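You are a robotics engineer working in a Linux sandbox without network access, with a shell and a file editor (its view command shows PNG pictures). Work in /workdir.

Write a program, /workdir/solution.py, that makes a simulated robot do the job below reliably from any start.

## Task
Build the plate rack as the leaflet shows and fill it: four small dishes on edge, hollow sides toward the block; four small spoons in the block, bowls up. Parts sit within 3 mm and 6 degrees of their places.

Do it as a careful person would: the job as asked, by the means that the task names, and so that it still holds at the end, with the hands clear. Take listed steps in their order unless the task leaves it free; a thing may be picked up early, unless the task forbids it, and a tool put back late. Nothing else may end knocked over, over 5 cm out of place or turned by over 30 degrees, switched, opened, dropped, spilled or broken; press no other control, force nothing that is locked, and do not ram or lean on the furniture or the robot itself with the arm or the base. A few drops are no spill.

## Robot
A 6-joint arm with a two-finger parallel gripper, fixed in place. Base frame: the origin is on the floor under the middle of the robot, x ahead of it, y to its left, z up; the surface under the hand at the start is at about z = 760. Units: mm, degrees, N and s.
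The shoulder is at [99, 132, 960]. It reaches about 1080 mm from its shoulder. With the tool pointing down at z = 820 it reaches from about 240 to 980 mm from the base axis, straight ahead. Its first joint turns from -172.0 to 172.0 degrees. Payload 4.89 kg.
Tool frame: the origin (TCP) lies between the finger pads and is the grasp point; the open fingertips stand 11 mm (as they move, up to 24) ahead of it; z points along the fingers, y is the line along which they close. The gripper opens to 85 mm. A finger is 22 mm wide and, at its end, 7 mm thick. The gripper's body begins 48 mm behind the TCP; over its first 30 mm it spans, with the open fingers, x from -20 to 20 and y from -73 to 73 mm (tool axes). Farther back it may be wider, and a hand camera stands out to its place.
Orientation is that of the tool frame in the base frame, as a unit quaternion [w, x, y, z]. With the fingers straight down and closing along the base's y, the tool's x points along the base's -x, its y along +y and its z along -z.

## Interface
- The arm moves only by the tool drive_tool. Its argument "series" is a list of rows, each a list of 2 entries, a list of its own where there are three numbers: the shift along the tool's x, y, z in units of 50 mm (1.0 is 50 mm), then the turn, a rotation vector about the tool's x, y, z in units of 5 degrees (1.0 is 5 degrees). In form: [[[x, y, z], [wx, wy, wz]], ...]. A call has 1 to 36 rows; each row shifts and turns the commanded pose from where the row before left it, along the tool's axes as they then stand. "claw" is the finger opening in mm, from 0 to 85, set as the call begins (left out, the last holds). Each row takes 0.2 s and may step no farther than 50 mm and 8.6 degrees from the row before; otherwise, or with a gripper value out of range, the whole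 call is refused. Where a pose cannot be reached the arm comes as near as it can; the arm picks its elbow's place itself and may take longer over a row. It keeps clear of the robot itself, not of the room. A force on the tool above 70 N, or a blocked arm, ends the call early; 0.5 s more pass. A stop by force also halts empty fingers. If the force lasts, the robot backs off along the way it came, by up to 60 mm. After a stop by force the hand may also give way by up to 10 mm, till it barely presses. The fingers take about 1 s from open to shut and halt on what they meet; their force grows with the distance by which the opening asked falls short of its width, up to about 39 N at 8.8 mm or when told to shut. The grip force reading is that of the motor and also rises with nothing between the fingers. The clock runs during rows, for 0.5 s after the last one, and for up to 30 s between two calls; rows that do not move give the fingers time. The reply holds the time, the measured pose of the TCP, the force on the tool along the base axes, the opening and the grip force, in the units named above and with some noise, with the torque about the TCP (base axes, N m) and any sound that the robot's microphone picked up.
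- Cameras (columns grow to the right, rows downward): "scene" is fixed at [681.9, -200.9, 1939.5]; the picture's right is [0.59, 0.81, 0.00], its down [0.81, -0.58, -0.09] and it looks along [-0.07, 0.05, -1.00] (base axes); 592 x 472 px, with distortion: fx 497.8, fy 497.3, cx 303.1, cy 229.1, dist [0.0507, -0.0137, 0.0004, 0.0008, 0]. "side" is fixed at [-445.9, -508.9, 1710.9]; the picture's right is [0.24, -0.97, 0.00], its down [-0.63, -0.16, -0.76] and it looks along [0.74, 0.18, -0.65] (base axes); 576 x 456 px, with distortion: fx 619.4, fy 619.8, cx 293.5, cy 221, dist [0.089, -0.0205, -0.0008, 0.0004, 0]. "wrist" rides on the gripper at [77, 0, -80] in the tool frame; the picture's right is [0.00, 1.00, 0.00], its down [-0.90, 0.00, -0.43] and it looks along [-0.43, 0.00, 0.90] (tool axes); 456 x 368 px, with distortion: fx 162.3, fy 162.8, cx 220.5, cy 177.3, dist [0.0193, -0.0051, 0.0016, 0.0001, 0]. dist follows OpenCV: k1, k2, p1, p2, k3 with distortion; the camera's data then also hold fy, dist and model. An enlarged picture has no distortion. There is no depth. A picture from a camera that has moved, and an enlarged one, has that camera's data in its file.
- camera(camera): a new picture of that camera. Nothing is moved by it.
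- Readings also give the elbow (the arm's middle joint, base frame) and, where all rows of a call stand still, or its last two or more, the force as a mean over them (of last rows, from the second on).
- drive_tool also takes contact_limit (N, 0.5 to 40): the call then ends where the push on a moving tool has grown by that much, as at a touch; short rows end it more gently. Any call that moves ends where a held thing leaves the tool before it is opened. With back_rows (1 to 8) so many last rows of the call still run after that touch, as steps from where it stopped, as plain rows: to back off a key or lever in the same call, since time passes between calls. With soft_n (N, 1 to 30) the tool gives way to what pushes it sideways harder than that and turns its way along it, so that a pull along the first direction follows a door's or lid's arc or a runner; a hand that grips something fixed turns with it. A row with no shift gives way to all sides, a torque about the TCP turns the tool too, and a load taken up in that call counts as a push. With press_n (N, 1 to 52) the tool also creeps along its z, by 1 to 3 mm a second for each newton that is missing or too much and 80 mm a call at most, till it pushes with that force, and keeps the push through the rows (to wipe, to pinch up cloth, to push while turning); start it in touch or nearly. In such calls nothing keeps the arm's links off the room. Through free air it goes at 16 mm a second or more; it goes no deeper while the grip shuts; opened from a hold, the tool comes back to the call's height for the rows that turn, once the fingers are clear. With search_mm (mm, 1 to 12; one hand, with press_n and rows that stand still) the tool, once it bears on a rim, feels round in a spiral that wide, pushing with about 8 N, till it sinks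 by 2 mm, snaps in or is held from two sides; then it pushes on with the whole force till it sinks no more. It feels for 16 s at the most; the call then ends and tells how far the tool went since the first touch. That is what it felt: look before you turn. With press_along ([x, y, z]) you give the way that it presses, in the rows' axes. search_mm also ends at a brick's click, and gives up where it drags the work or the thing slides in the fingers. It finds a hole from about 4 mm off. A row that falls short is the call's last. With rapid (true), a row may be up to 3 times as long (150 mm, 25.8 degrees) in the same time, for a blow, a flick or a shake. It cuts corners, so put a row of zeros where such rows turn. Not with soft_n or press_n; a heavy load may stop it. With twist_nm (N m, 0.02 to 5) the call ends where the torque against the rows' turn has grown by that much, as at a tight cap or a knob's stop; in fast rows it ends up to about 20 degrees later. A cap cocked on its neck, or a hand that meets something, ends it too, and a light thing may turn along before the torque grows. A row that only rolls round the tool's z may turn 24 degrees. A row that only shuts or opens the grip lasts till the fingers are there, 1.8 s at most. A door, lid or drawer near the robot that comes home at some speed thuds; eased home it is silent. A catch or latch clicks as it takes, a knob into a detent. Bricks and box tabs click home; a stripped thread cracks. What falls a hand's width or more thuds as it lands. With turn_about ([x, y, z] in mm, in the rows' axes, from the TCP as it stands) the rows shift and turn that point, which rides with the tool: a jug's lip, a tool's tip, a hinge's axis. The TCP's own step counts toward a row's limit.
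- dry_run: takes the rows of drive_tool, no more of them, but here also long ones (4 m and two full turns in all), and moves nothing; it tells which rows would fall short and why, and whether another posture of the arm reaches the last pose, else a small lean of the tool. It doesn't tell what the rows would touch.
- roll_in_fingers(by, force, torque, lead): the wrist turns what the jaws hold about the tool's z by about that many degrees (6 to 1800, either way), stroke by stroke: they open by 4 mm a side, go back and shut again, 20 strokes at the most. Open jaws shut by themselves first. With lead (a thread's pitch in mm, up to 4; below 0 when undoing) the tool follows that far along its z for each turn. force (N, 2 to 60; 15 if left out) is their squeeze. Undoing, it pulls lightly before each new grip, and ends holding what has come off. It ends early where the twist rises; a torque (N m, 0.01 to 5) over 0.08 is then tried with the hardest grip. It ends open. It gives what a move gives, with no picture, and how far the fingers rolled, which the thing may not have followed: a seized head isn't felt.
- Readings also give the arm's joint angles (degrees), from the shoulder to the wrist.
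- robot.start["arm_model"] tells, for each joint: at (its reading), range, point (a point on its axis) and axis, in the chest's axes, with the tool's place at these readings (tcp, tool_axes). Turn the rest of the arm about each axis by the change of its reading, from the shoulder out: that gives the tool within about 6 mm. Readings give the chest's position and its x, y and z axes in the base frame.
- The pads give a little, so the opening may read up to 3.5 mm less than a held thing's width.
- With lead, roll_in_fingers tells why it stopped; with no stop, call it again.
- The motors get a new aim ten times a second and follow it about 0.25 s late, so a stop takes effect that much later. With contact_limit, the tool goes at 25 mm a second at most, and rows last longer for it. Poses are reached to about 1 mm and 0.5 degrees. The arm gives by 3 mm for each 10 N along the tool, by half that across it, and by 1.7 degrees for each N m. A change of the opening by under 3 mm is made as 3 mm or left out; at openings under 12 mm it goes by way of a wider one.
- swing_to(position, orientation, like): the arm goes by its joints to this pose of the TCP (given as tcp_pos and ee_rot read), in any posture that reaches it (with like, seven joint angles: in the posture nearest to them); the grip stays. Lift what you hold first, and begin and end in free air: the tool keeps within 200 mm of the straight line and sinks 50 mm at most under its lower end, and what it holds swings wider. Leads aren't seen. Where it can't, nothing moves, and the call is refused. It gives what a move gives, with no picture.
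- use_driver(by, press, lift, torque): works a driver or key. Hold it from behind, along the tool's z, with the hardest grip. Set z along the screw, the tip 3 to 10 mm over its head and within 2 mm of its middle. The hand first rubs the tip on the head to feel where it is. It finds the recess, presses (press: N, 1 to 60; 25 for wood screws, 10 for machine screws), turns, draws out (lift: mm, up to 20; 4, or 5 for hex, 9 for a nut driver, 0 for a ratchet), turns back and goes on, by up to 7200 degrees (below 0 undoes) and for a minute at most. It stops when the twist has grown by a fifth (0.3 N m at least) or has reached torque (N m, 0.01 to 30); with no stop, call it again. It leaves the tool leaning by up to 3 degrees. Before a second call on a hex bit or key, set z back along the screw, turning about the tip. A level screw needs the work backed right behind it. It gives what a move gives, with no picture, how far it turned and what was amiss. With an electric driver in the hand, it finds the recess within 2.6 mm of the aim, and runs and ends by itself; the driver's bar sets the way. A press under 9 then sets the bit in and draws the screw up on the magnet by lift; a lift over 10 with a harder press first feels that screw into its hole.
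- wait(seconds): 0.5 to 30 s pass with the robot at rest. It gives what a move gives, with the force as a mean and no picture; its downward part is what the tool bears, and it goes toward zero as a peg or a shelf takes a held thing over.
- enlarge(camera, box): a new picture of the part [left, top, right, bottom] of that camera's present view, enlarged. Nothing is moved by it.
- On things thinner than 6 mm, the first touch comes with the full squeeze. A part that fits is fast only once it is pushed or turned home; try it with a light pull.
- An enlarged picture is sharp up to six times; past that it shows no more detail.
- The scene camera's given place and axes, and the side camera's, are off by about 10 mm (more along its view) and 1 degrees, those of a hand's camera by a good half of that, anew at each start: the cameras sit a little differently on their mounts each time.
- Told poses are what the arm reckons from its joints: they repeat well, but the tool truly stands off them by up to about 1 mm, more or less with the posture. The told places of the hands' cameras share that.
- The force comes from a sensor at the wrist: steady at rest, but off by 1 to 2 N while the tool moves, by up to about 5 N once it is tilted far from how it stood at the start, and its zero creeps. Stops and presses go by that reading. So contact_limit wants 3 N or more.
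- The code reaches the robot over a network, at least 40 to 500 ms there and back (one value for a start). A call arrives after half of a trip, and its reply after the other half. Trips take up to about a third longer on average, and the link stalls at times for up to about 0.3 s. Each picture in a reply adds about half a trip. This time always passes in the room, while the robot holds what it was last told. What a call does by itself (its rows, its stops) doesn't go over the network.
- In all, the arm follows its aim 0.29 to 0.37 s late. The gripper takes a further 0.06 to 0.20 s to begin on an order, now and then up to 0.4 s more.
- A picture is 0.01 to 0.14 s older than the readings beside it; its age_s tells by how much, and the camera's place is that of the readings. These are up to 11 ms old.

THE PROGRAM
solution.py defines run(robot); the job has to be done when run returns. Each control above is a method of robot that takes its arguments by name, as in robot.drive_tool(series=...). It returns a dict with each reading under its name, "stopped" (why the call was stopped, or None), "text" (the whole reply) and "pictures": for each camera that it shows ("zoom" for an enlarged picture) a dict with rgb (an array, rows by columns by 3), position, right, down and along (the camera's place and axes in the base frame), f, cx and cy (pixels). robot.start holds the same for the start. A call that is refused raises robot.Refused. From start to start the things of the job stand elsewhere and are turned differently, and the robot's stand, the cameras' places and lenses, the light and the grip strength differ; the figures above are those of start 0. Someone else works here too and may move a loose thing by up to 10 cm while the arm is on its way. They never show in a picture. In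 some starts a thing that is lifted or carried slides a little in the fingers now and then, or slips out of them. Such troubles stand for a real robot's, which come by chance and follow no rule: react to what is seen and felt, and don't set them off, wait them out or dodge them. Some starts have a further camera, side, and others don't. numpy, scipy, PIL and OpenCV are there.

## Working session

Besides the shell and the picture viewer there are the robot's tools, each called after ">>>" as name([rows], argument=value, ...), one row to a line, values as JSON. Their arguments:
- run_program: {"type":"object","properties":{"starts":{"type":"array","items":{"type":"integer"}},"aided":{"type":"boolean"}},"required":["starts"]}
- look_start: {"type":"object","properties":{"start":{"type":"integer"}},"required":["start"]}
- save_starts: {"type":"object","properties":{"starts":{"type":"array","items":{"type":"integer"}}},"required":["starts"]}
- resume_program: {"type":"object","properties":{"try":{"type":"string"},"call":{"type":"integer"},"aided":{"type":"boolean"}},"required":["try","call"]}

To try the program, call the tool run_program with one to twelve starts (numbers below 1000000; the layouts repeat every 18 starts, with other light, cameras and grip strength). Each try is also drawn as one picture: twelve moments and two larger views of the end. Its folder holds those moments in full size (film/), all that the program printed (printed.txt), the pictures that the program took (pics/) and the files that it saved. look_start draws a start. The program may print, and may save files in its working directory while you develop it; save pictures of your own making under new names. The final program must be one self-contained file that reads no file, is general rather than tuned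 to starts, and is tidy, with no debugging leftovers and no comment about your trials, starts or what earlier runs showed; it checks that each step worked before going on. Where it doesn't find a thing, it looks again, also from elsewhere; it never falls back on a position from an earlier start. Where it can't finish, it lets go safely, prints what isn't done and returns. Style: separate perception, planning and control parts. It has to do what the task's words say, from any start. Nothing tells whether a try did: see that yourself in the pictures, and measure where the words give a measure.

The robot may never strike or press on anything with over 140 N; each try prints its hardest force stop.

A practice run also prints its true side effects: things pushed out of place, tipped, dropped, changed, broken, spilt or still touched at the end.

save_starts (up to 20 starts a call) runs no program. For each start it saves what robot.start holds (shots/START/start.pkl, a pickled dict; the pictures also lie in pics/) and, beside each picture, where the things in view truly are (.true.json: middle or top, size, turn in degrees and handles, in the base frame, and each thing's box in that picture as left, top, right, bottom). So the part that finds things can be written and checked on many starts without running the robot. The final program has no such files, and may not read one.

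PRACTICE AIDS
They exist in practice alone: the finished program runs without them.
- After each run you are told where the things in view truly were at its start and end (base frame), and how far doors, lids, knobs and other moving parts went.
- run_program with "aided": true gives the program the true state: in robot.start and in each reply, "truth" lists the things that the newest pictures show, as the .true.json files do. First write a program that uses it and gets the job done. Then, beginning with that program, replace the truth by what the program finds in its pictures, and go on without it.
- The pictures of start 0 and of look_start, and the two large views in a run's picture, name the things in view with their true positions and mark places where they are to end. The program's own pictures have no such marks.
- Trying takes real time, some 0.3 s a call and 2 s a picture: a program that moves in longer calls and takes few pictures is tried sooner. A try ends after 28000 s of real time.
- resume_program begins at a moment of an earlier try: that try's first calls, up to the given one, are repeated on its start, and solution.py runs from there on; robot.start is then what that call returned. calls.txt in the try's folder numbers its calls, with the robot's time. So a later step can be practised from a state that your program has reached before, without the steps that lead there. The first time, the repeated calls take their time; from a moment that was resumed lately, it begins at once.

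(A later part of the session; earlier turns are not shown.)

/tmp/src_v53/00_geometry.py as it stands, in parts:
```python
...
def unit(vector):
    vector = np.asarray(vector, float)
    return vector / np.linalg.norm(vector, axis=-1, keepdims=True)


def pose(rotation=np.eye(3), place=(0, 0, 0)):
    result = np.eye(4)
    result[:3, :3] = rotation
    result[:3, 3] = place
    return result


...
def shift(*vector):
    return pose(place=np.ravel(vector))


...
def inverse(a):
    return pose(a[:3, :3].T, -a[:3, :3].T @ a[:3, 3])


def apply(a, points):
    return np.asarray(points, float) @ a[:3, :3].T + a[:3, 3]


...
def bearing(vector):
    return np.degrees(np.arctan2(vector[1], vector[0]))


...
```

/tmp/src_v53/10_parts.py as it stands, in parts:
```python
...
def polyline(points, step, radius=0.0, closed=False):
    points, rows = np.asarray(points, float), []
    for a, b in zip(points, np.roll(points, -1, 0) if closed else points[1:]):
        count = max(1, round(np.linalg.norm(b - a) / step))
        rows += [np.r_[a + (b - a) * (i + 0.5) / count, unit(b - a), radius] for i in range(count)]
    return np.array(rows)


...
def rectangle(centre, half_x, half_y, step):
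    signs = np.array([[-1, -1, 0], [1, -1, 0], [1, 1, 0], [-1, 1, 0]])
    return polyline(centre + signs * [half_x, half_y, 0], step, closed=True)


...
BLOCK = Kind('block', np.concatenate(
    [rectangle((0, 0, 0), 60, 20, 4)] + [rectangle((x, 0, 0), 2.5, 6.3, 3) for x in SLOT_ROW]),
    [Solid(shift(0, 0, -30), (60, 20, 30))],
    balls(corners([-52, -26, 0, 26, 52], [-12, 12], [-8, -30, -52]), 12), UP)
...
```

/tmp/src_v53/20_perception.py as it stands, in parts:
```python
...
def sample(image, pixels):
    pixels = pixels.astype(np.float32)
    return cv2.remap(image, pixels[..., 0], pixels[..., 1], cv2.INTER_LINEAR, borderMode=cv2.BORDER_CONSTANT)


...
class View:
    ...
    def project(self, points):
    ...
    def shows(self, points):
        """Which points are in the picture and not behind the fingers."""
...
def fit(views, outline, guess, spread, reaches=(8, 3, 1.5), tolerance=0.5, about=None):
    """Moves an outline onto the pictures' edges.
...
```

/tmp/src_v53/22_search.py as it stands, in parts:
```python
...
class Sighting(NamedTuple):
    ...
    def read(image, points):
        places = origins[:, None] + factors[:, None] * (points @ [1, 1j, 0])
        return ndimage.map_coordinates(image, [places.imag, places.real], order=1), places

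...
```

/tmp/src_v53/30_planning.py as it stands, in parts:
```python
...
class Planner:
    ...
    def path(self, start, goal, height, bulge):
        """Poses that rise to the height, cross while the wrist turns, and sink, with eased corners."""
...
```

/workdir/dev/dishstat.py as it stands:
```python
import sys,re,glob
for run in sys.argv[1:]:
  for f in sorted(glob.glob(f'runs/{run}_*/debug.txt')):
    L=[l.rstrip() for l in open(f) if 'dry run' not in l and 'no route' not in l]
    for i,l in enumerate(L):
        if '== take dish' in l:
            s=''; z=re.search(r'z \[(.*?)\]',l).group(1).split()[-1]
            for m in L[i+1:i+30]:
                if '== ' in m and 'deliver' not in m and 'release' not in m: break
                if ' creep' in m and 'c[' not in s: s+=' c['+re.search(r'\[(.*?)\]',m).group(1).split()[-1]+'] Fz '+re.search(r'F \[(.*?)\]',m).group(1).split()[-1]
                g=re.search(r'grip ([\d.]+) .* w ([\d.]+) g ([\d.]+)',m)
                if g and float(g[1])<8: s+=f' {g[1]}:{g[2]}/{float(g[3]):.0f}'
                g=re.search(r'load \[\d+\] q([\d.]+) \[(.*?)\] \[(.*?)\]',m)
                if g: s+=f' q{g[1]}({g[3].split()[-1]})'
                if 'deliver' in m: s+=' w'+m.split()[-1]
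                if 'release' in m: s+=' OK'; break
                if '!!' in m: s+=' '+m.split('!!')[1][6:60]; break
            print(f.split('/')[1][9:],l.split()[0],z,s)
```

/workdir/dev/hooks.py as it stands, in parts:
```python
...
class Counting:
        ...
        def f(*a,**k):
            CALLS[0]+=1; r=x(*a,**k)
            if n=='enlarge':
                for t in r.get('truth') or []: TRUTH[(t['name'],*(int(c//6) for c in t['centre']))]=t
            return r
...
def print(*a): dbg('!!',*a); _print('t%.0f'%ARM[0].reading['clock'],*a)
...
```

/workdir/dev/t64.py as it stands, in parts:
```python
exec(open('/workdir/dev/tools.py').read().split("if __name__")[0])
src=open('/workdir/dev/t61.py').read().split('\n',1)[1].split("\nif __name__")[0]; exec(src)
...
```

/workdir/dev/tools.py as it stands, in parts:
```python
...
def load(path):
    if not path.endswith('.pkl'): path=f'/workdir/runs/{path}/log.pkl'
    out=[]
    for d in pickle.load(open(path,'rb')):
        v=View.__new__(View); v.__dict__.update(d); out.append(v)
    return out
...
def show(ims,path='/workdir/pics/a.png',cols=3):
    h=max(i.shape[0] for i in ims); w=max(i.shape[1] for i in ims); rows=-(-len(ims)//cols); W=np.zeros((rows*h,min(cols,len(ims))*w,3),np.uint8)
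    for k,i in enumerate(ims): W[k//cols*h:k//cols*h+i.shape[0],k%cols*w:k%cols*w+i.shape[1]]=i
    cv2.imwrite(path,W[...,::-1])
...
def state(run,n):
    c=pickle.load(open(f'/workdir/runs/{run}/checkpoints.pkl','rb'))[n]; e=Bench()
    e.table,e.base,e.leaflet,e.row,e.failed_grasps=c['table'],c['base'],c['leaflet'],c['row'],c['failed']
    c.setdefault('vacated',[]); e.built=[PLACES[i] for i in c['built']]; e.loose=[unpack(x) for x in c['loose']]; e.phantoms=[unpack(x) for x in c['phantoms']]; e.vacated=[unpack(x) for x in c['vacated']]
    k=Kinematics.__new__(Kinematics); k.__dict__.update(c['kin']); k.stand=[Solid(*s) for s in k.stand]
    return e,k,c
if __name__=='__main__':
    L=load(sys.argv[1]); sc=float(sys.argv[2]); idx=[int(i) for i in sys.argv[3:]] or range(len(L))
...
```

```bash
cd /workdir && python3 dev/dishstat.py 057; cat dev/e58.py
```

```text
123 t826 -0.67  c[0.02] Fz -1.0 7.5:11.6/20 4.4:9.2/18 0:6.8/33 q0.58(0.45) w2.0 q0.67(-0.32) OK
123 t947 -0.67  c[-0.44] Fz -0.2 7.5:11.9/20 4.4:9.2/22 0:7.1/27 q0.66(1.29) w2.0 q0.63(0.07) OK
123 t1079 -0.67  c[-0.23] Fz -1.5 7.5:11.6/20 4.4:9.2/19 0:6.8/34 q0.71(1.03) w2.0 q0.57(0.01) OK
123 t1221 -0.67  c[-0.22] Fz -0.9 7.5:11.6/18 4.4:8.8/20 0:6.8/34 q0.89(0.7) w2.0  the arm was stopped: stopped in row 36: the held thin
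123 t1452 -0.67  c[0.33] Fz -1.7 7.5:9.9/20 4.4:8.2/21 0:6.5/31 q0.61(1.49) w2.0 q0.81(0.03) OK
124 t930 -0.67  c[-0.19] Fz -1.1 7.5:8.1/4 0:8.1/4 q0.60(-0.29) w2.0 q0.59(0.15) OK
124 t1056 -0.67  c[-0.49] Fz 0.4 7.5:10.0/20 4.4:7.5/22 0:6.0/18 q0.93(2.09) w2.0 q0.62(-0.13) OK
124 t1200 -0.67  c[0.42] Fz 0.6 7.5:9.2/18 4.4:7.2/20 0:6.0/17 q0.79(0.62) w2.0 q0.69(-0.4) OK
124 t1345 -0.67  c[-0.28] Fz 0.5 7.5:9.6/19 4.4:7.5/22 0:6.0/19 q0.71(0.43) w2.0 q0.63(-0.28) OK
125 t754 -0.67  c[-0.2] Fz 1.0 7.5:10.8/19 4.4:7.9/31 0:6.5/26 q0.57(0.99) w1.9 q0.67(-0.36) OK
125 t860 -0.67  c[-0.54] Fz 1.8 7.5:10.8/18 4.4:8.4/29 0:6.5/23 q0.66(0.51) w1.9 q0.62(-0.43) OK
125 t966 -0.67  c[-0.94] Fz 1.1 7.5:10.1/20 4.4:7.9/26 0:6.0/21 q0.71(0.94) w1.9 q0.61(0.18) OK
125 t1098 -0.67  c[-0.26] Fz 0.9 7.5:10.1/20 4.4:7.7/26 0:6.0/22 q0.84(3.39) w1.9 q0.57(0.18) OK
126 t667 -0.67  c[-0.2] Fz 0.2 7.5:10.3/18 4.4:7.9/18 0:6.5/21 q0.64(2.88) w1.9 q0.66(-2.57) OK
126 t777 -0.67  c[-0.46] Fz 0.5 7.5:10.3/16 4.4:8.4/19 0:6.8/23 q0.46(0.29) w1.9 q0.58(-0.17) OK
126 t889 -0.67  c[0.44] Fz 0.9 7.5:10.0/19 4.4:7.9/18 0:6.5/23 q0.71(2.69) w1.9 q0.43(-2.12) OK
126 t1005 -0.67  c[-0.31] Fz -0.5 7.5:10.3/18 4.4:7.9/24 0:6.5/20 q0.76(-0.08) w1.9 q0.75(-0.16) OK
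127 t637 -0.67  c[-0.13] Fz 1.8 7.5:8.4/13 4.4:4.1/29 0:3.5/27 q0.70(-1.44) w2.4 q0.62(0.56) OK
127 t732 -0.67  c[-0.3] Fz 1.7 7.5:9.7/17 4.4:6.8/29 0:5.7/27 q0.78(0.19) w1.9 q0.67(-0.56) OK
127 t826 -0.67  c[0.16] Fz 1.6 7.5:9.7/18 4.4:6.8/30 0:5.1/28 q0.74(0.) w1.9 q0.62(-0.14) OK
127 t924 -0.67  c[-0.11] Fz 0.5 7.5:10.5/18 4.4:6.8/30 0:5.1/27 q0.93(0.97) w1.9 q0.76(-0.29) OK
128 t739 -0.67  c[-0.52] Fz -0.6 7.5:10.1/18 4.4:8.2/30 0:6.2/26 q0.58(-0.54) w2.0 q0.56(-0.26) OK
128 t846 -0.67  c[-0.06] Fz -0.4 7.5:10.1/21 4.4:7.4/24 0:5.9/20 q0.79(1.58) w2.0 q0.49(-0.13) OK
128 t946 -0.67  c[-0.13] Fz -0.7 7.5:10.1/18 4.4:8.2/29 0:5.9/24 q0.78(0.78) w2.0 q0.47(0.66) OK
128 t1042 -0.67  c[-0.24] Fz -1.2 7.5:10.9/18 4.4:8.2/21 0:5.9/34 q0.89(-0.75) w2.0 q0.85(0.05) OK
129 t978 -0.67  c[-0.2] Fz 2.6 7.5:9.6/19 4.4:7.7/20 0:6.1/31 q0.55(0.48) w1.9 q0.49(-0.07) OK
129 t1087 -0.67  c[0.13] Fz 2.1 7.5:9.6/19 4.4:7.7/20 0:6.1/31 q0.52(-1.23) w1.9 q0.42(-0.16) OK
129 t1197 -0.67  c[-0.28] Fz 1.9 7.5:9.6/18 4.4:7.7/18 0:6.1/24 q0.71(-0.44) w1.9  the arm was stopped: stopped in row 15: the held thin
129 t1402 -0.67  c[-0.13] Fz 1.3 7.5:9.6/21 4.4:7.0/28 0:5.8/25 q0.71(0.13) w1.9 q0.45(-0.46) OK
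129 t1508 -0.67  c[-0.24] Fz 0.2 7.5:10.2/19 4.4:7.7/19 0:5.8/30 q0.88(1.84) w1.9 q0.72(-0.05) OK
130 t868 -0.67  c[0.04] Fz -0.9 7.5:12.0/0 0:3.6/24 q0.00(-0.26)  it is not seen to sit well in the fingers.
130 t1073 -0.67  c[0.15] Fz -1.4 7.5:9.6/15 4.4:4.3/0 0:2.4/23 q0.00(-0.38)  it is not seen to sit well in the fingers.
130 t1269 -0.67  c[-0.35] Fz -0.7 7.5:9.6/16 4.4:4.0/0 0:3.1/24 q0.04(0.34)  it is not seen to sit well in the fingers.
130 t1469 -0.67  c[0.09] Fz -1.0 7.5:9.6/18 4.4:6.8/26 0:5.5/24 q0.65(0.17) w1.9 q0.62(0.22) OK
130 t1591 -0.67  c[0.06] Fz 0.2 7.5:9.2/19 4.4:3.1/24 0:2.9/23 q0.00(0.1)  it is not seen to sit well in the fingers.
130 t1791 -0.67  c[-0.54] Fz -0.5 7.5:9.6/19 4.4:7.6/24 0:6.0/21 q0.86(0.74) w1.9 q0.59(-0.35) OK
130 t1909 -0.67  c[0.18] Fz -0.4 7.5:9.6/14 4.4:4.0/0 0:0.0/22  it is not in the fingers as it should be.
130 t2099 -0.67  c[-0.06] Fz 0.9 7.5:6.8/12 0:6.8/12 q0.01(-3.96)  it is not seen to sit well in the fingers.
130 t2304 -0.67  c[-0.42] Fz -0.5 7.5:9.6/19 4.4:7.2/26 0:5.5/23 q0.70(0.4) w1.9 q0.51(-0.18) OK
130 t2414 -0.67  c[-0.7] Fz 0.7 7.5:10.3/18 4.4:7.9/19 0:6.0/24 q0.83(0.04) w1.9 q0.68(-0.63) OK
131 t795 -0.67  c[-0.37] Fz -0.4 7.5:9.9/19 4.4:7.5/18 0:6.0/30 q0.63(2.05) w2.1  the arm was stopped: stopped in row 4: the held thing
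131 t1010 -0.67  c[0.09] Fz -0.3 7.5:9.9/19 4.4:7.5/18 0:6.0/30 q0.82(1.99) w2.1 q0.51(-3.19) OK
131 t1130 -0.67  c[-0.51] Fz -0.1 7.5:9.6/21 4.4:7.5/26 0:6.0/23 q0.86(0.55) w2.1 q0.53(-0.1) OK
131 t1262 -0.67  c[-0.63] Fz 0.0 7.5:9.9/18 4.4:7.5/26 0:6.0/23 q0.65(0.33) w2.1 q0.51(-0.88) OK
131 t1397 -0.67  c[-0.53] Fz 1.0 7.5:9.9/18 4.4:7.5/25 0:6.0/22 q0.73(0.71) w2.1 q0.84(0.51) OK
132 t838 -0.67  c[-0.21] Fz 0.8 7.5:10.4/7 0:9.9/18 q0.61(0.34) w2.0 q0.66(-0.07) OK
132 t931 -0.67  c[0.06] Fz 1.2 7.5:10.4/4 0:9.9/18 q0.61(1.29) w2.0 q0.62(-0.95) OK
132 t1031 -0.67  c[-0.62] Fz 1.7 7.5:10.7/5 0:10.4/18 q0.68(0.42) w2.0 q0.62(-0.22) OK
132 t1145 -0.67  c[0.02] Fz 1.2 7.5:11.3/7 0:11.3/21 q0.59(1.66) w2.0  the arm was stopped: stopped in row 25: the held thin
132 t1326 -0.67  c[0.09] Fz 1.5 7.5:10.7/7 0:10.4/18 q0.54(0.86) w2.0 q0.49(0.58) OK
133 t835 -0.67   it is no longer where it was seen.
133 t1047 -0.67  c[0.79] Fz 3.9 7.5:10.0/22 4.4:8.0/29 0:6.4/24 q0.78(0.26) w2.0 q0.68(-0.24) OK
133 t1185 -0.67  c[-0.71] Fz 0.8 7.5:9.6/17 4.4:7.6/23 0:6.0/17 q0.63(-0.42) w2.0 q0.58(0.16) OK
133 t1326 -0.67  c[-0.21] Fz 1.1 7.5:9.6/17 4.4:7.6/21 0:6.0/17 q0.78(0.85) w2.0  the arm was stopped: stopped in row 22: the held thin
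133 t1562 -0.67  c[-0.09] Fz 1.0 7.5:10.4/22 4.4:8.0/27 0:6.4/22 q0.85(1.53) w2.0 q0.62(-1.89) OK
133 t1707 -0.67  c[-0.76] Fz 0.9 7.5:11.2/20 4.4:8.0/32 0:6.0/27 q0.89(-2.06) w2.0 q0.70(-0.64) OK
134 t856 -0.67  c[-0.62] Fz 0.7 7.5:11.2/18 4.4:8.6/25 0:6.8/18 q0.55(0.23) w2.2 q0.59(-1.25) OK
134 t986 -0.67  c[-0.19] Fz 1.0 7.5:10.1/18 4.4:7.9/18 0:6.5/26 q0.49(0.53) w2.2 q0.56(-0.11) OK
134 t1106 -0.67  c[0.1] Fz 0.9 7.5:10.8/20 4.4:8.3/20 0:6.5/29  it is not in the fingers as it should be.
134 t1334 -0.67  c[-0.17] Fz 1.7 7.5:11.2/18 4.4:8.6/24 0:6.8/18 q0.70(0.86) w2.2 q0.47(-0.13) OK
134 t1460 -0.67  c[-0.54] Fz 1.9 7.5:11.2/18 4.4:9.4/24 0:6.8/33 q0.74(1.04) w2.2  the arm was stopped: stopped in row 27: the held thin
134 t1687 -0.67  c[-0.35] Fz 0.3 7.5:11.2/18 4.4:8.6/26 0:6.8/20 q0.59(0.82) w2.2 q0.75(0.6) OK
VARIANTS=['-1.5','0','+1.5','+3']; VAR=['0']; TRIALS=24; NIPS=[]
_grip2=Arm.grip
def grip(self,o):
    who=sys._getframe(1).f_code.co_name
    if who=='take' and o==7.5:
        d=float(VAR[0])
        if d>0: _grip2(self,12.5)
        if d: self.creep(self.aim@shift(0,0,d),1.5,4)
        NIPS.append(self.tool)
    _grip2(self,o)
    if who=='take': NIPS.append('%.1f/%.0f'%(self.opening,self.reading['grip_force']))
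Arm.grip=grip
def build(self):
    self.scout.begin(); bench=self.bench
    dishes=[t for t in bench.loose if t.kind is DISH]; out=[]
    for k in range(TRIALS):
        VAR[0]=VARIANTS[(k+k//len(dishes))%len(VARIANTS)]; thing=dishes[k%len(dishes)]; del NIPS[:]; res='?'; off=''
        try:
            if thing not in bench.loose: bench.loose.append(thing)
            TRUTH.clear(); self.scout.views_of(DISH.hull(thing.pose,60),220,1,opening=20) if False else None
            if not self.scout.inspect(thing):
                t=min((t for t in TRUTH.values() if t['name']=='small steel dish'),key=lambda t:np.linalg.norm(np.array(t['centre'])-thing.pose[:3,3]))
                thing.pose=shift(np.array(t['centre'])+9*UP); bench.loose.append(thing); bench.phantoms.clear()
                if not self.scout.inspect(thing): continue
            t=min((t for t in TRUTH.values() if t['name']=='small steel dish'),key=lambda t:np.linalg.norm(np.array(t['centre'])-thing.pose[:3,3]))
            true=np.array(t['centre'])+9*UP
            bench.failed_grasps.clear()
            plans=[p for p in GraspPlanner(self.pilot.kinematics,bench,thing).plans(STEPS[2][0]) if p.grasp.nips]
            if not self.take_by(thing,plans): continue
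            res='OK %.2f'%self.pilot.load.quality
        except (Mishap,ValueError) as m: res='BAD '+str(m)[:24]
        if NIPS:
            nominal=shift(true-thing.pose[:3,3])@thing.pose@self.plan.grasp.tool
            off=(inverse(nominal)@NIPS[0])[1:3,3].round(1)*[np.sign(-nominal[2,1]),1]
        out.append('%s %s dish%d tilt%.0f low,deep %s %s w%.1f'%(VAR[0],res,k%len(dishes),angle_between(thing.pose[:3,2],UP),off,NIPS[1:],self.arm.opening)); dbg('RESULT',out[-1])
        try:
            self.arm.rest()
            if self.arm.opening<EMPTY: self.pilot.load=None
            if self.pilot.load:
                self.origin=shift(-14*level(self.arm.aim[:3,2]))@self.origin; self.give_back()
            else: self.get_clear()
            TRUTH.clear(); self.scout.camera.look(DISH.hull(thing.pose,40))
            c=[t for t in TRUTH.values() if t['name']=='small steel dish' and np.linalg.norm(np.array(t['centre'])-thing.pose[:3,3])<90]
            if c: thing.pose=shift(np.array(min(c,key=lambda t:np.linalg.norm(np.array(t['centre'])-thing.pose[:3,3]))['centre'])+9*UP)
            if thing not in bench.loose: bench.loose.append(thing)
        except Mishap as m: dbg('giveback',m); self.give_up(); self.pilot.load=None
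    self.pilot.rise()
    _print(' '.join(o.split()[0]+':'+o.split()[1] for o in sorted(out)))
Builder.build=build
```

```bash
cd /workdir && cat dev/ed.py && cat dev/mk.sh dev/resume.py && cat dev/hooks.py | head -150
```

```text
def sub(p,*pairs):
    p='/workdir/'+p; s=open(p).read()
    for a,b in pairs:
        if isinstance(a,tuple):
            i=s.index(a[0]); j=s.index(a[1],i) if a[1] else len(s); s=s[:i]+b+s[j:]
        else:
            assert s.count(a)==1,(p,a,s.count(a)); s=s.replace(a,b)
    open(p,'w').write(s)
#!/bin/bash
# dev/mk.sh experiment.py : all of src, hooks, then the experiment's run()
cd /workdir
(cat src/[0-9]*.py dev/hooks.py; cat $1) > solution.py && python3 -c "import solution"
"""dev/resume.py RUN checkpoint [experiment.py]: builds solution.py for resume_program"""
import pickle,sys,base64,zlib,os
c=pickle.load(open(f'/workdir/runs/{sys.argv[1]}/checkpoints.pkl','rb'))[int(sys.argv[2])]
open('/tmp/resume.py','w').write((open(sys.argv[3]).read() if len(sys.argv)>3 else '')+'\nRESUME=%r\n'%base64.b64encode(zlib.compress(pickle.dumps(c))))
os.system('/workdir/dev/mk.sh /tmp/resume.py'); print('call',c['call'],c['what'],'clock',c['clock'])
os.system(f"grep -E '^ *({c['call']-1}|{c['call']}|{c['call']+1})\\b' /workdir/runs/{sys.argv[1]}/calls.txt | cut -c1-90")


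import pickle,sys,time,random,base64,zlib
np.set_printoptions(precision=2,suppress=True,linewidth=170)
U=unit([-1,-1,0]); V=unit([1,-1,0])
STUCK=[]; LOG=[]; DBG=[]; ARM=[None]; CALLS=[0]; CHECKPOINTS=[]; RESUME=None
DROPS={}; DROP=[None]; RNG=random.Random(); ONLY=None; EXTRA=None
KINDS={k.name:k for k in (BASE,LEAFLET,DIVIDER,BLOCK,DISH,SPOON)}; ALL=list(PLACES); SKIP=False; TRUTH={}
def dbg(*a): DBG.append('t%.0f '%(ARM[0].reading['clock'] if ARM[0] else 0)+' '.join(str(x) for x in a))
class Counting:
    def __init__(s,r): s.r=r
    def __getattr__(s,n):
        x=getattr(s.r,n)
        if n in('start','Refused'): return x
        def f(*a,**k):
            CALLS[0]+=1; r=x(*a,**k)
            if n=='enlarge':
                for t in r.get('truth') or []: TRUTH[(t['name'],*(int(c//6) for c in t['centre']))]=t
            return r
        return f
_look=Camera.look
def look(self,points):
    v=_look(self,points); v.clock=self.arm.reading['clock']; v.fits=[]; v.index=len(LOG); v.caller=sys._getframe(1).f_code.co_name; v.caller=sys._getframe(2).f_code.co_name.replace('measure_load','check_load') if v.caller=='view_load' else v.caller; LOG.append(v)
    if len(LOG)>25: LOG[-25].__dict__.pop('slopes',None)
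    return v
Camera.look=look
_init=Arm.__init__
def init(self,robot): _init(self,robot); ARM[0]=self
Arm.__init__=init
NAMES={id(k.outline):k.name for k in KINDS.values()}
_fit=fit
def fit(views,outline,guess,*a,**k):
    r=_fit(views,outline,guess,*a,**k); who=sys._getframe(1).f_code.co_name
    if who=='<genexpr>': who='inspect'
    if who=='measure': who='inspect'
    elif who=='inspect': who='attempt'
    if who not in('examine','attempt','fit_standing','inspect','fit_leaning'):
        for v in views:
            if hasattr(v,'fits') and len(v.fits)<40: v.fits.append((outline,r.pose,r.quality))
        E=inverse(guess)@r.pose
        dbg('  fit',who,NAMES.get(id(outline),len(outline)),[getattr(v,'index','') for v in views],'q%.2f n%d'%(r.quality,r.shown),E[:3,3],rotation_vector(E),*((r.pose[:3,3].round(),'tilt %.0f'%angle_between(r.pose[:3,2],UP)) if who=='inspect' else ()))
    return r
_stock=Scout.take_stock
def take_stock(self,*a):
    t=time.process_time(); _stock(self,*a)
    for v in LOG: v.__dict__.pop('slopes',None)
    dbg('  stock %.0fs'%(time.process_time()-t),' '.join('%s%s %.2f(%d,%d,%d)'%(x.kind.name[:3],'' if x.lie is LAID_OUT.get(x.kind) else '*',x.quality,*x.pose[:3,3]) for x in self.bench.loose))
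Scout.take_stock=take_stock
_cal=calibrate
def calibrate(s,b):
    r=_cal(s,b); E=inverse(HAND_CAMERA)@r[0]; dbg('calibrated',[len(x[2]) for x in s],E[:3,3],rotation_vector(E),'base',r[1][:3,3],'%.2f'%bearing(r[1][:3,0]),'err %.2f'%r[2]); return r
def say(a,t=''):
    r=a.reading; dbg(t,np.array(r['tcp_pos']),'F',r.get('mean force',r['wrist_force']),'w',r['width'],'g',r['grip_force'],('force' if 'as much as was asked' in (r['stopped'] or '') else (r['stopped'] or '')[:50]),r.get('sound',''))
_follow=Arm.follow
def follow(self,poses,**k):
    if DROP[0] is not None and len(poses)>1 and 'search_mm' not in k and 'claw' not in k:
        lengths=np.cumsum([sum(apart(a,b)) for a,b in zip([self.aim]+poses,poses)]); n=int(np.searchsorted(lengths,DROP[0])); DROP[0]-=lengths[-1]
        if DROP[0]<0:
            DROP[0]=None; _follow(self,poses[:n],**k); p=self.aim[:3,3].round()
            _follow(self,poses[n:n+4],claw=min(self.opening+9,85)); _follow(self,[self.aim],claw=0); _follow(self,[self.aim])
            self.reading['stopped']='the held thing left the tool (made)'; self.aim=self.tool; print('DROP made at',p); return False
    r=_follow(self,poses,**k)
    if (not r and ('contact_limit' not in k or 'left' in self.reading['stopped']) and 'search_mm' not in k) or self.reading.get('sound'): say(self,'  stop '+str(k))
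    return r
Arm.follow=follow
_cf=Arm.can_follow
def can_follow(self,poses):
    r=_cf(self,poses)
    if not r: dbg('dry run refused',poses[-1][:3,3])
    return r
Arm.can_follow=can_follow
_go=Pilot.go
def go(self,goal,*a,**k):
    r=_go(self,goal,*a,**k)
    if not r: dbg('no route',sys._getframe(1).f_code.co_name,goal[:3,3],'%.0f %.0f'%(self.planner.clearance(self.arm.aim,self.extras()),self.planner.clearance(goal,self.extras()))); STUCK.append(([tuple(x) for x in self.bench.solids()],self.arm.aim,goal,self.extras(*a),self.load and (self.load.kind.name,self.load.pose)))
    return r
Pilot.go=go
def save_log():
    pickle.dump(STUCK,open('stuck.pkl','wb')); pickle.dump(CHECKPOINTS,open('checkpoints.pkl','wb'))
    pickle.dump([{k:x for k,x in v.__dict__.items() if k!='slopes'} for v in LOG],open('log.pkl','wb'))
    open('debug.txt','w').write('\n'.join(DBG)+'\n')
_creep=Arm.creep
def creep(self,goal,*a,**k):
    r=_creep(self,goal,*a,**k); dbg('  creep',r,self.tool[:3,3]-goal[:3,3],'F',self.reading['wrist_force']); return r
Arm.creep=creep
_grip=Arm.grip
def grip(self,o):
    if o>9: DROP[0]=None
    _grip(self,o); say(self,'grip %g'%o)
    if sys._getframe(1).f_code.co_name=='take' and DROP[0] is None and o==0:
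        n,p,lo,hi=DROPS.get(TAKEN[0].name,(0,0,0,0))
        if n and RNG.random()<p: DROPS[TAKEN[0].name]=(n-1,p,lo,hi); DROP[0]=RNG.uniform(lo,hi)
Arm.grip=grip
TAKEN=[None]
def pack(t): return (t.kind.name,t.pose,None if t.lie is None else t.lie is LAID_OUT.get(t.kind),t.quality)
def unpack(x): k=KINDS[x[0]]; return Thing(k,x[1],None if x[2] is None else (LAID_OUT if x[2] else FALLEN)[k],x[3])
def checkpoint(b,what):
    e=b.bench
    CHECKPOINTS.append(dict(call=CALLS[0],what=what,clock=b.arm.reading['clock'],kin={k:([tuple(s) for s in x] if k=='stand' else x) for k,x in b.pilot.kinematics.__dict__.items()},mount=b.scout.camera.mount,
        table=e.table,base=e.base,leaflet=e.leaflet,built=[ALL.index(p) for p in e.built],loose=[pack(t) for t in e.loose],vacated=[pack(t) for t in e.vacated],row=list(e.row),
        phantoms=[pack(t) for t in e.phantoms],failed=list(e.failed_grasps),load=b.pilot.load and pack(b.pilot.load),origin=b.origin,spot=b.spot,plan=b.plan and (b.plan.merit,tuple(b.plan.grasp),*b.plan[2:])))
    return '#%d'%(len(CHECKPOINTS)-1)
for _n in ('pick','take','lay_down','deliver','release','recover'):
    def _wrap(f,n):
        def g(self,*a,**k):
            if n=='take': TAKEN[0]=a[0].kind
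            dbg('==',n,getattr(a[0],'kind',a[0]).name if a else '','w',self.arm.opening,checkpoint(self,n) if n in('pick','recover') else '',
                *(('merit %.0f'%a[1].merit,'direct' if a[1].direct else 'rest %s'%a[1].goal[:2,3].round(),'z',a[1].grasp.tool[:3,2],'at',a[1].grasp.tool[:3,3].round()) if n=='take' else ()))
            r=f(self,*a,**k)
            if n=='release' and EXTRA: EXTRA(self,*a)
            return r
        return g
    setattr(Builder,_n,_wrap(getattr(Builder,_n),_n))
def restore(b,c):
    e=b.bench; e.table,e.base,e.leaflet,e.row,e.failed_grasps=c['table'],c['base'],c['leaflet'],c['row'],c['failed']
    e.built=[ALL[i] for i in c['built']]; e.loose=[unpack(x) for x in c['loose']]; e.phantoms=[unpack(x) for x in c['phantoms']]; e.vacated=[unpack(x) for x in c['vacated']]
    b.scout.camera.mount=c['mount']; b.pilot.load=c['load'] and unpack(c['load']); b.origin=c['origin']; b.spot=c['spot']; b.plan=c['plan'] and Plan(c['plan'][0],Grasp(*c['plan'][1]),*c['plan'][2:])
_run=run
def run(robot):
    RNG.seed(str(robot.start['tcp_pos'])+str(DROPS))
    if RESUME:
        c=pickle.loads(zlib.decompress(base64.b64decode(RESUME))); CALLS[0]=c['call']
        def kin(self,start): self.__dict__.update(c['kin']); self.stand=[Solid(*s) for s in self.stand]
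        Kinematics.__init__=kin; Scout.begin=lambda self:None
        _b=Builder.build; _r=Builder.bring; todo=[c['what']=='recover']
        def build(self): restore(self,c); _b(self)
        def bring(self,place):
            if todo[0]: todo[0]=False; raise Mishap('resumed')
            _r(self,place)
        Builder.build=build; Builder.bring=bring
    if ONLY: PLACES[:]=[p for p in PLACES if p.kind.name in ONLY]
    if SKIP:
        _c=Builder.build
        def build2(self):
            while True:
                try: return _c(self)
                except Mishap as m:
                    if 'could not be set' not in str(m) or 'divider' in str(m) or 'block' in str(m): raise
                    print('SKIP',m); self.give_up(); self.pilot.load=None; PLACES.remove(self.bench.next_place()); Scout.begin=lambda self:None
        Builder.build=build2
    try: _run(Counting(robot))
    finally: save_log()
_fl=fit_held
def fit_held(view,kind,where,play):
    r=_fl(view,kind,where,play); E=inverse(where)@r.pose; p=apply(inverse(where)@view.tool,[0,0,18]); dbg('  load [%d] q%.2f'%(view.index,r.quality),apply(E,p)-p,rotation_vector(E))
    view.fits[:]=[(held_outline(kind,r.pose,view),r.pose,r.quality)]; return r
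_search=Arm.search
def search(self,*a): p=self.tool[:3,3]; _search(self,*a); dbg('  search',self.tool[:3,3]-p)
Arm.search=search
_print=print
```

```bash
cd /workdir && cat > dev/t70.py <<'E'
exec(open('/workdir/dev/tools.py').read().split("if __name__")[0])
ims=[]
for r in sys.argv[1:]:
    L=load(r); e,k,c=state(r,0)
    vs=[v for v in L if v.eye[2,3]>1150][1:16]
    X,Y=np.meshgrid(np.arange(-900,900,2.),np.arange(100,-600,-2.)); P=apply(e.leaflet,np.dstack([X,Y,0*X]))
    tot=np.zeros(P.shape); w=np.zeros(X.shape)+1e-9
    for v in vs:
        if v.clock>200: continue
        a=v.shows(P)*unit(v.eye[:3,3]-P)[...,2]**12
        tot+=a[...,None]*sample(v.rgb,v.project(P)); w+=a
    im=np.uint8(tot/w[...,None]).copy()
    o=apply(inverse(e.leaflet),[0,0,760]); 
    cv2.putText(im,'%s robot %.0f %.0f turn %.0f'%(r,o[0],o[1],bearing(e.leaflet[:3,0])),(3,14),0,.5,(255,255,0),1,cv2.LINE_AA)
    ims.append(im)
show(ims,cols=2)
E
python3 dev/t70.py 059_start135 059_start136 059_start137 059_start138 059_start139 059_start140 059_start141 059_start142
```

```text
(no output)
```

View /workdir/pics/a.png

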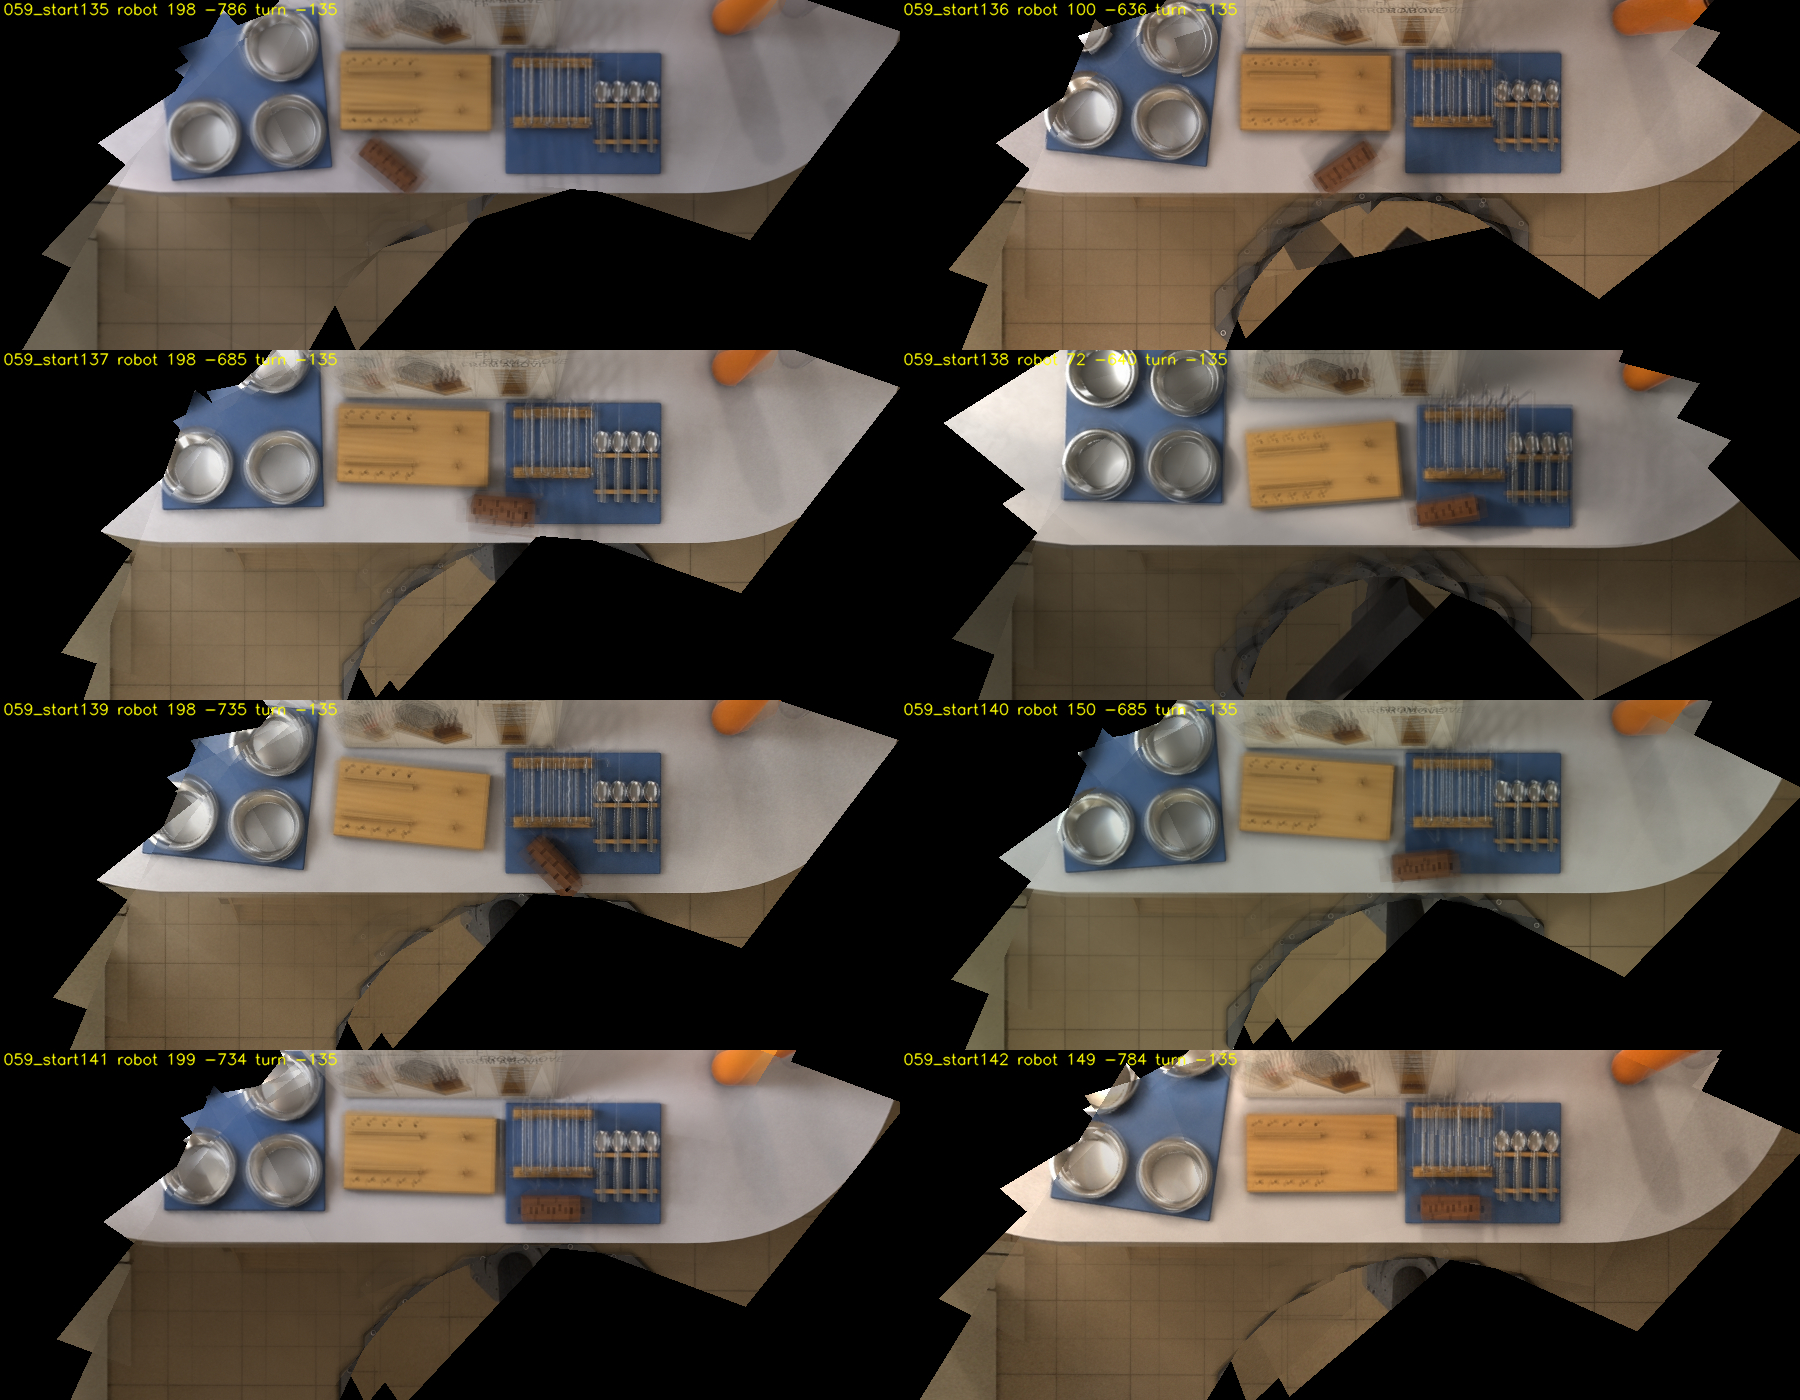

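```bash
cd /workdir && cat > dev/t71.py <<'E'
exec(open('/workdir/dev/tools.py').read().split("if __name__")[0])
from multiprocessing import Pool
def one(r):
    L=load(r); e,k,c=state(r,0)
    vs=[v for v in L if v.caller=='overlook'][1:8]
    vs=sorted(vs,key=lambda v:np.linalg.norm((v.eye-e.base)[:2,3]))[:3]
    rows=polyline([[-300,0,0],[300,0,0]],10); t=time.time()
    fits=[fit(vs,rows,e.leaflet@shift(0,-a,0),(0,8,0,0,0,0.5)) for a in range(150,600,15)]
    res=sorted([(f.quality*min(f.shown/90,1),(inverse(e.leaflet)@f.pose)[1,3],bearing(f.pose[:3,0]),f.shown) for f in fits],reverse=True)
    b=res[0]; o=next(x for x in res if abs(x[1]-b[1])>8)
    out='%s q%.2f y%.1f turn %.2f n%d | next q%.2f y%.0f  %.1fs'%(r,*b,*o[:2],time.time()-t)
    TOP=rectangle((0,0,0),60,20,4)
    for v in L:
        if v.caller=='confirm' and len(v.fits[0][0])==len(BLOCK.outline):
            out+=' block %.2f/%.2f'%(v.fits[0][2],fit([v],TOP,v.fits[0][1],(1,1,1,.5,.5,.5),(4,2),0.7).quality)
    return out
rs=[os.path.basename(p) for p in sorted(glob.glob('/workdir/runs/05[79]_*'))]
with Pool(4) as p:
    for o in p.imap(one,rs): print(o)
E
nproc; python3 dev/t71.py
```

```text
2
057_start123 q0.78 y-284.2 turn -135.00 n119 | next q0.21 y-185  1.1s block 0.94/0.91
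057_start124 q0.94 y-284.9 turn -134.92 n132 | next q0.25 y-183  1.1s block 0.90/0.74
057_start125 q0.85 y-287.1 turn -135.02 n125 | next q0.34 y-172  1.1s block 0.92/0.85
057_start126 q0.84 y-284.5 turn -134.99 n105 | next q0.17 y-152  0.9s block 0.92/0.89
057_start127 q0.59 y-284.3 turn -135.07 n77 | next q0.20 y-185  1.2s block 0.92/0.90
057_start128 q0.91 y-286.4 turn -134.96 n127 | next q0.21 y-247  1.1s block 0.94/0.91
057_start129 q0.85 y-284.6 turn -135.13 n96 | next q0.21 y-158  1.1s block 0.92/0.89
057_start130 q0.88 y-284.3 turn -134.96 n111 | next q0.23 y-161  0.9s block 0.04/0.01 block 0.93/0.88
057_start131 q0.97 y-284.3 turn -135.04 n123 | next q0.20 y-153  1.0s block 0.95/0.94
057_start132 q0.64 y-284.4 turn -134.99 n118 | next q0.36 y-161  1.1s block 0.01/0.01 block 0.92/0.86
057_start133 q0.82 y-284.3 turn -135.07 n100 | next q0.28 y-161  1.0s block 0.96/0.96
057_start134 q0.95 y-287.0 turn -134.87 n89 | next q0.22 y-159  1.0s block 0.94/0.90
059_start135 q0.80 y-284.6 turn -134.99 n95 | next q0.21 y-160  0.9s block 0.89/0.78
059_start136 q0.65 y-284.2 turn -134.88 n118 | next q0.34 y-161  0.9s block 0.91/0.83
059_start137 q0.96 y-284.6 turn -134.99 n98 | next q0.16 y-422  1.1s block 0.94/0.89
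059_start138 q0.56 y-293.8 turn -135.49 n90 | next q0.17 y-165  1.0s block 0.12/0.18 block 0.92/0.93
059_start139 q0.90 y-284.1 turn -135.03 n110 | next q0.17 y-153  1.1s block 0.92/0.83
059_start140 q0.79 y-284.3 turn -135.03 n122 | next q0.20 y-153  1.1s block 0.95/0.95
059_start141 q0.93 y-284.5 turn -135.02 n119 | next q0.27 y-184  1.2s block 0.94/0.92
059_start142 q0.78 y-284.1 turn -135.15 n130 | next q0.33 y-182  1.1s block 0.94/0.90
059_start143 q0.94 y-287.3 turn -134.95 n124 | next q0.33 y-172  1.0s block 0.94/0.89
059_start144 q0.80 y-284.6 turn -135.11 n106 | next q0.18 y-152  1.0s block 0.93/0.86
059_start145 q0.91 y-284.7 turn -134.95 n121 | next q0.18 y-186  0.7s block 0.91/0.84
059_start146 q0.96 y-286.9 turn -135.03 n126 | next q0.19 y-248  0.7s block 0.78/0.12
```

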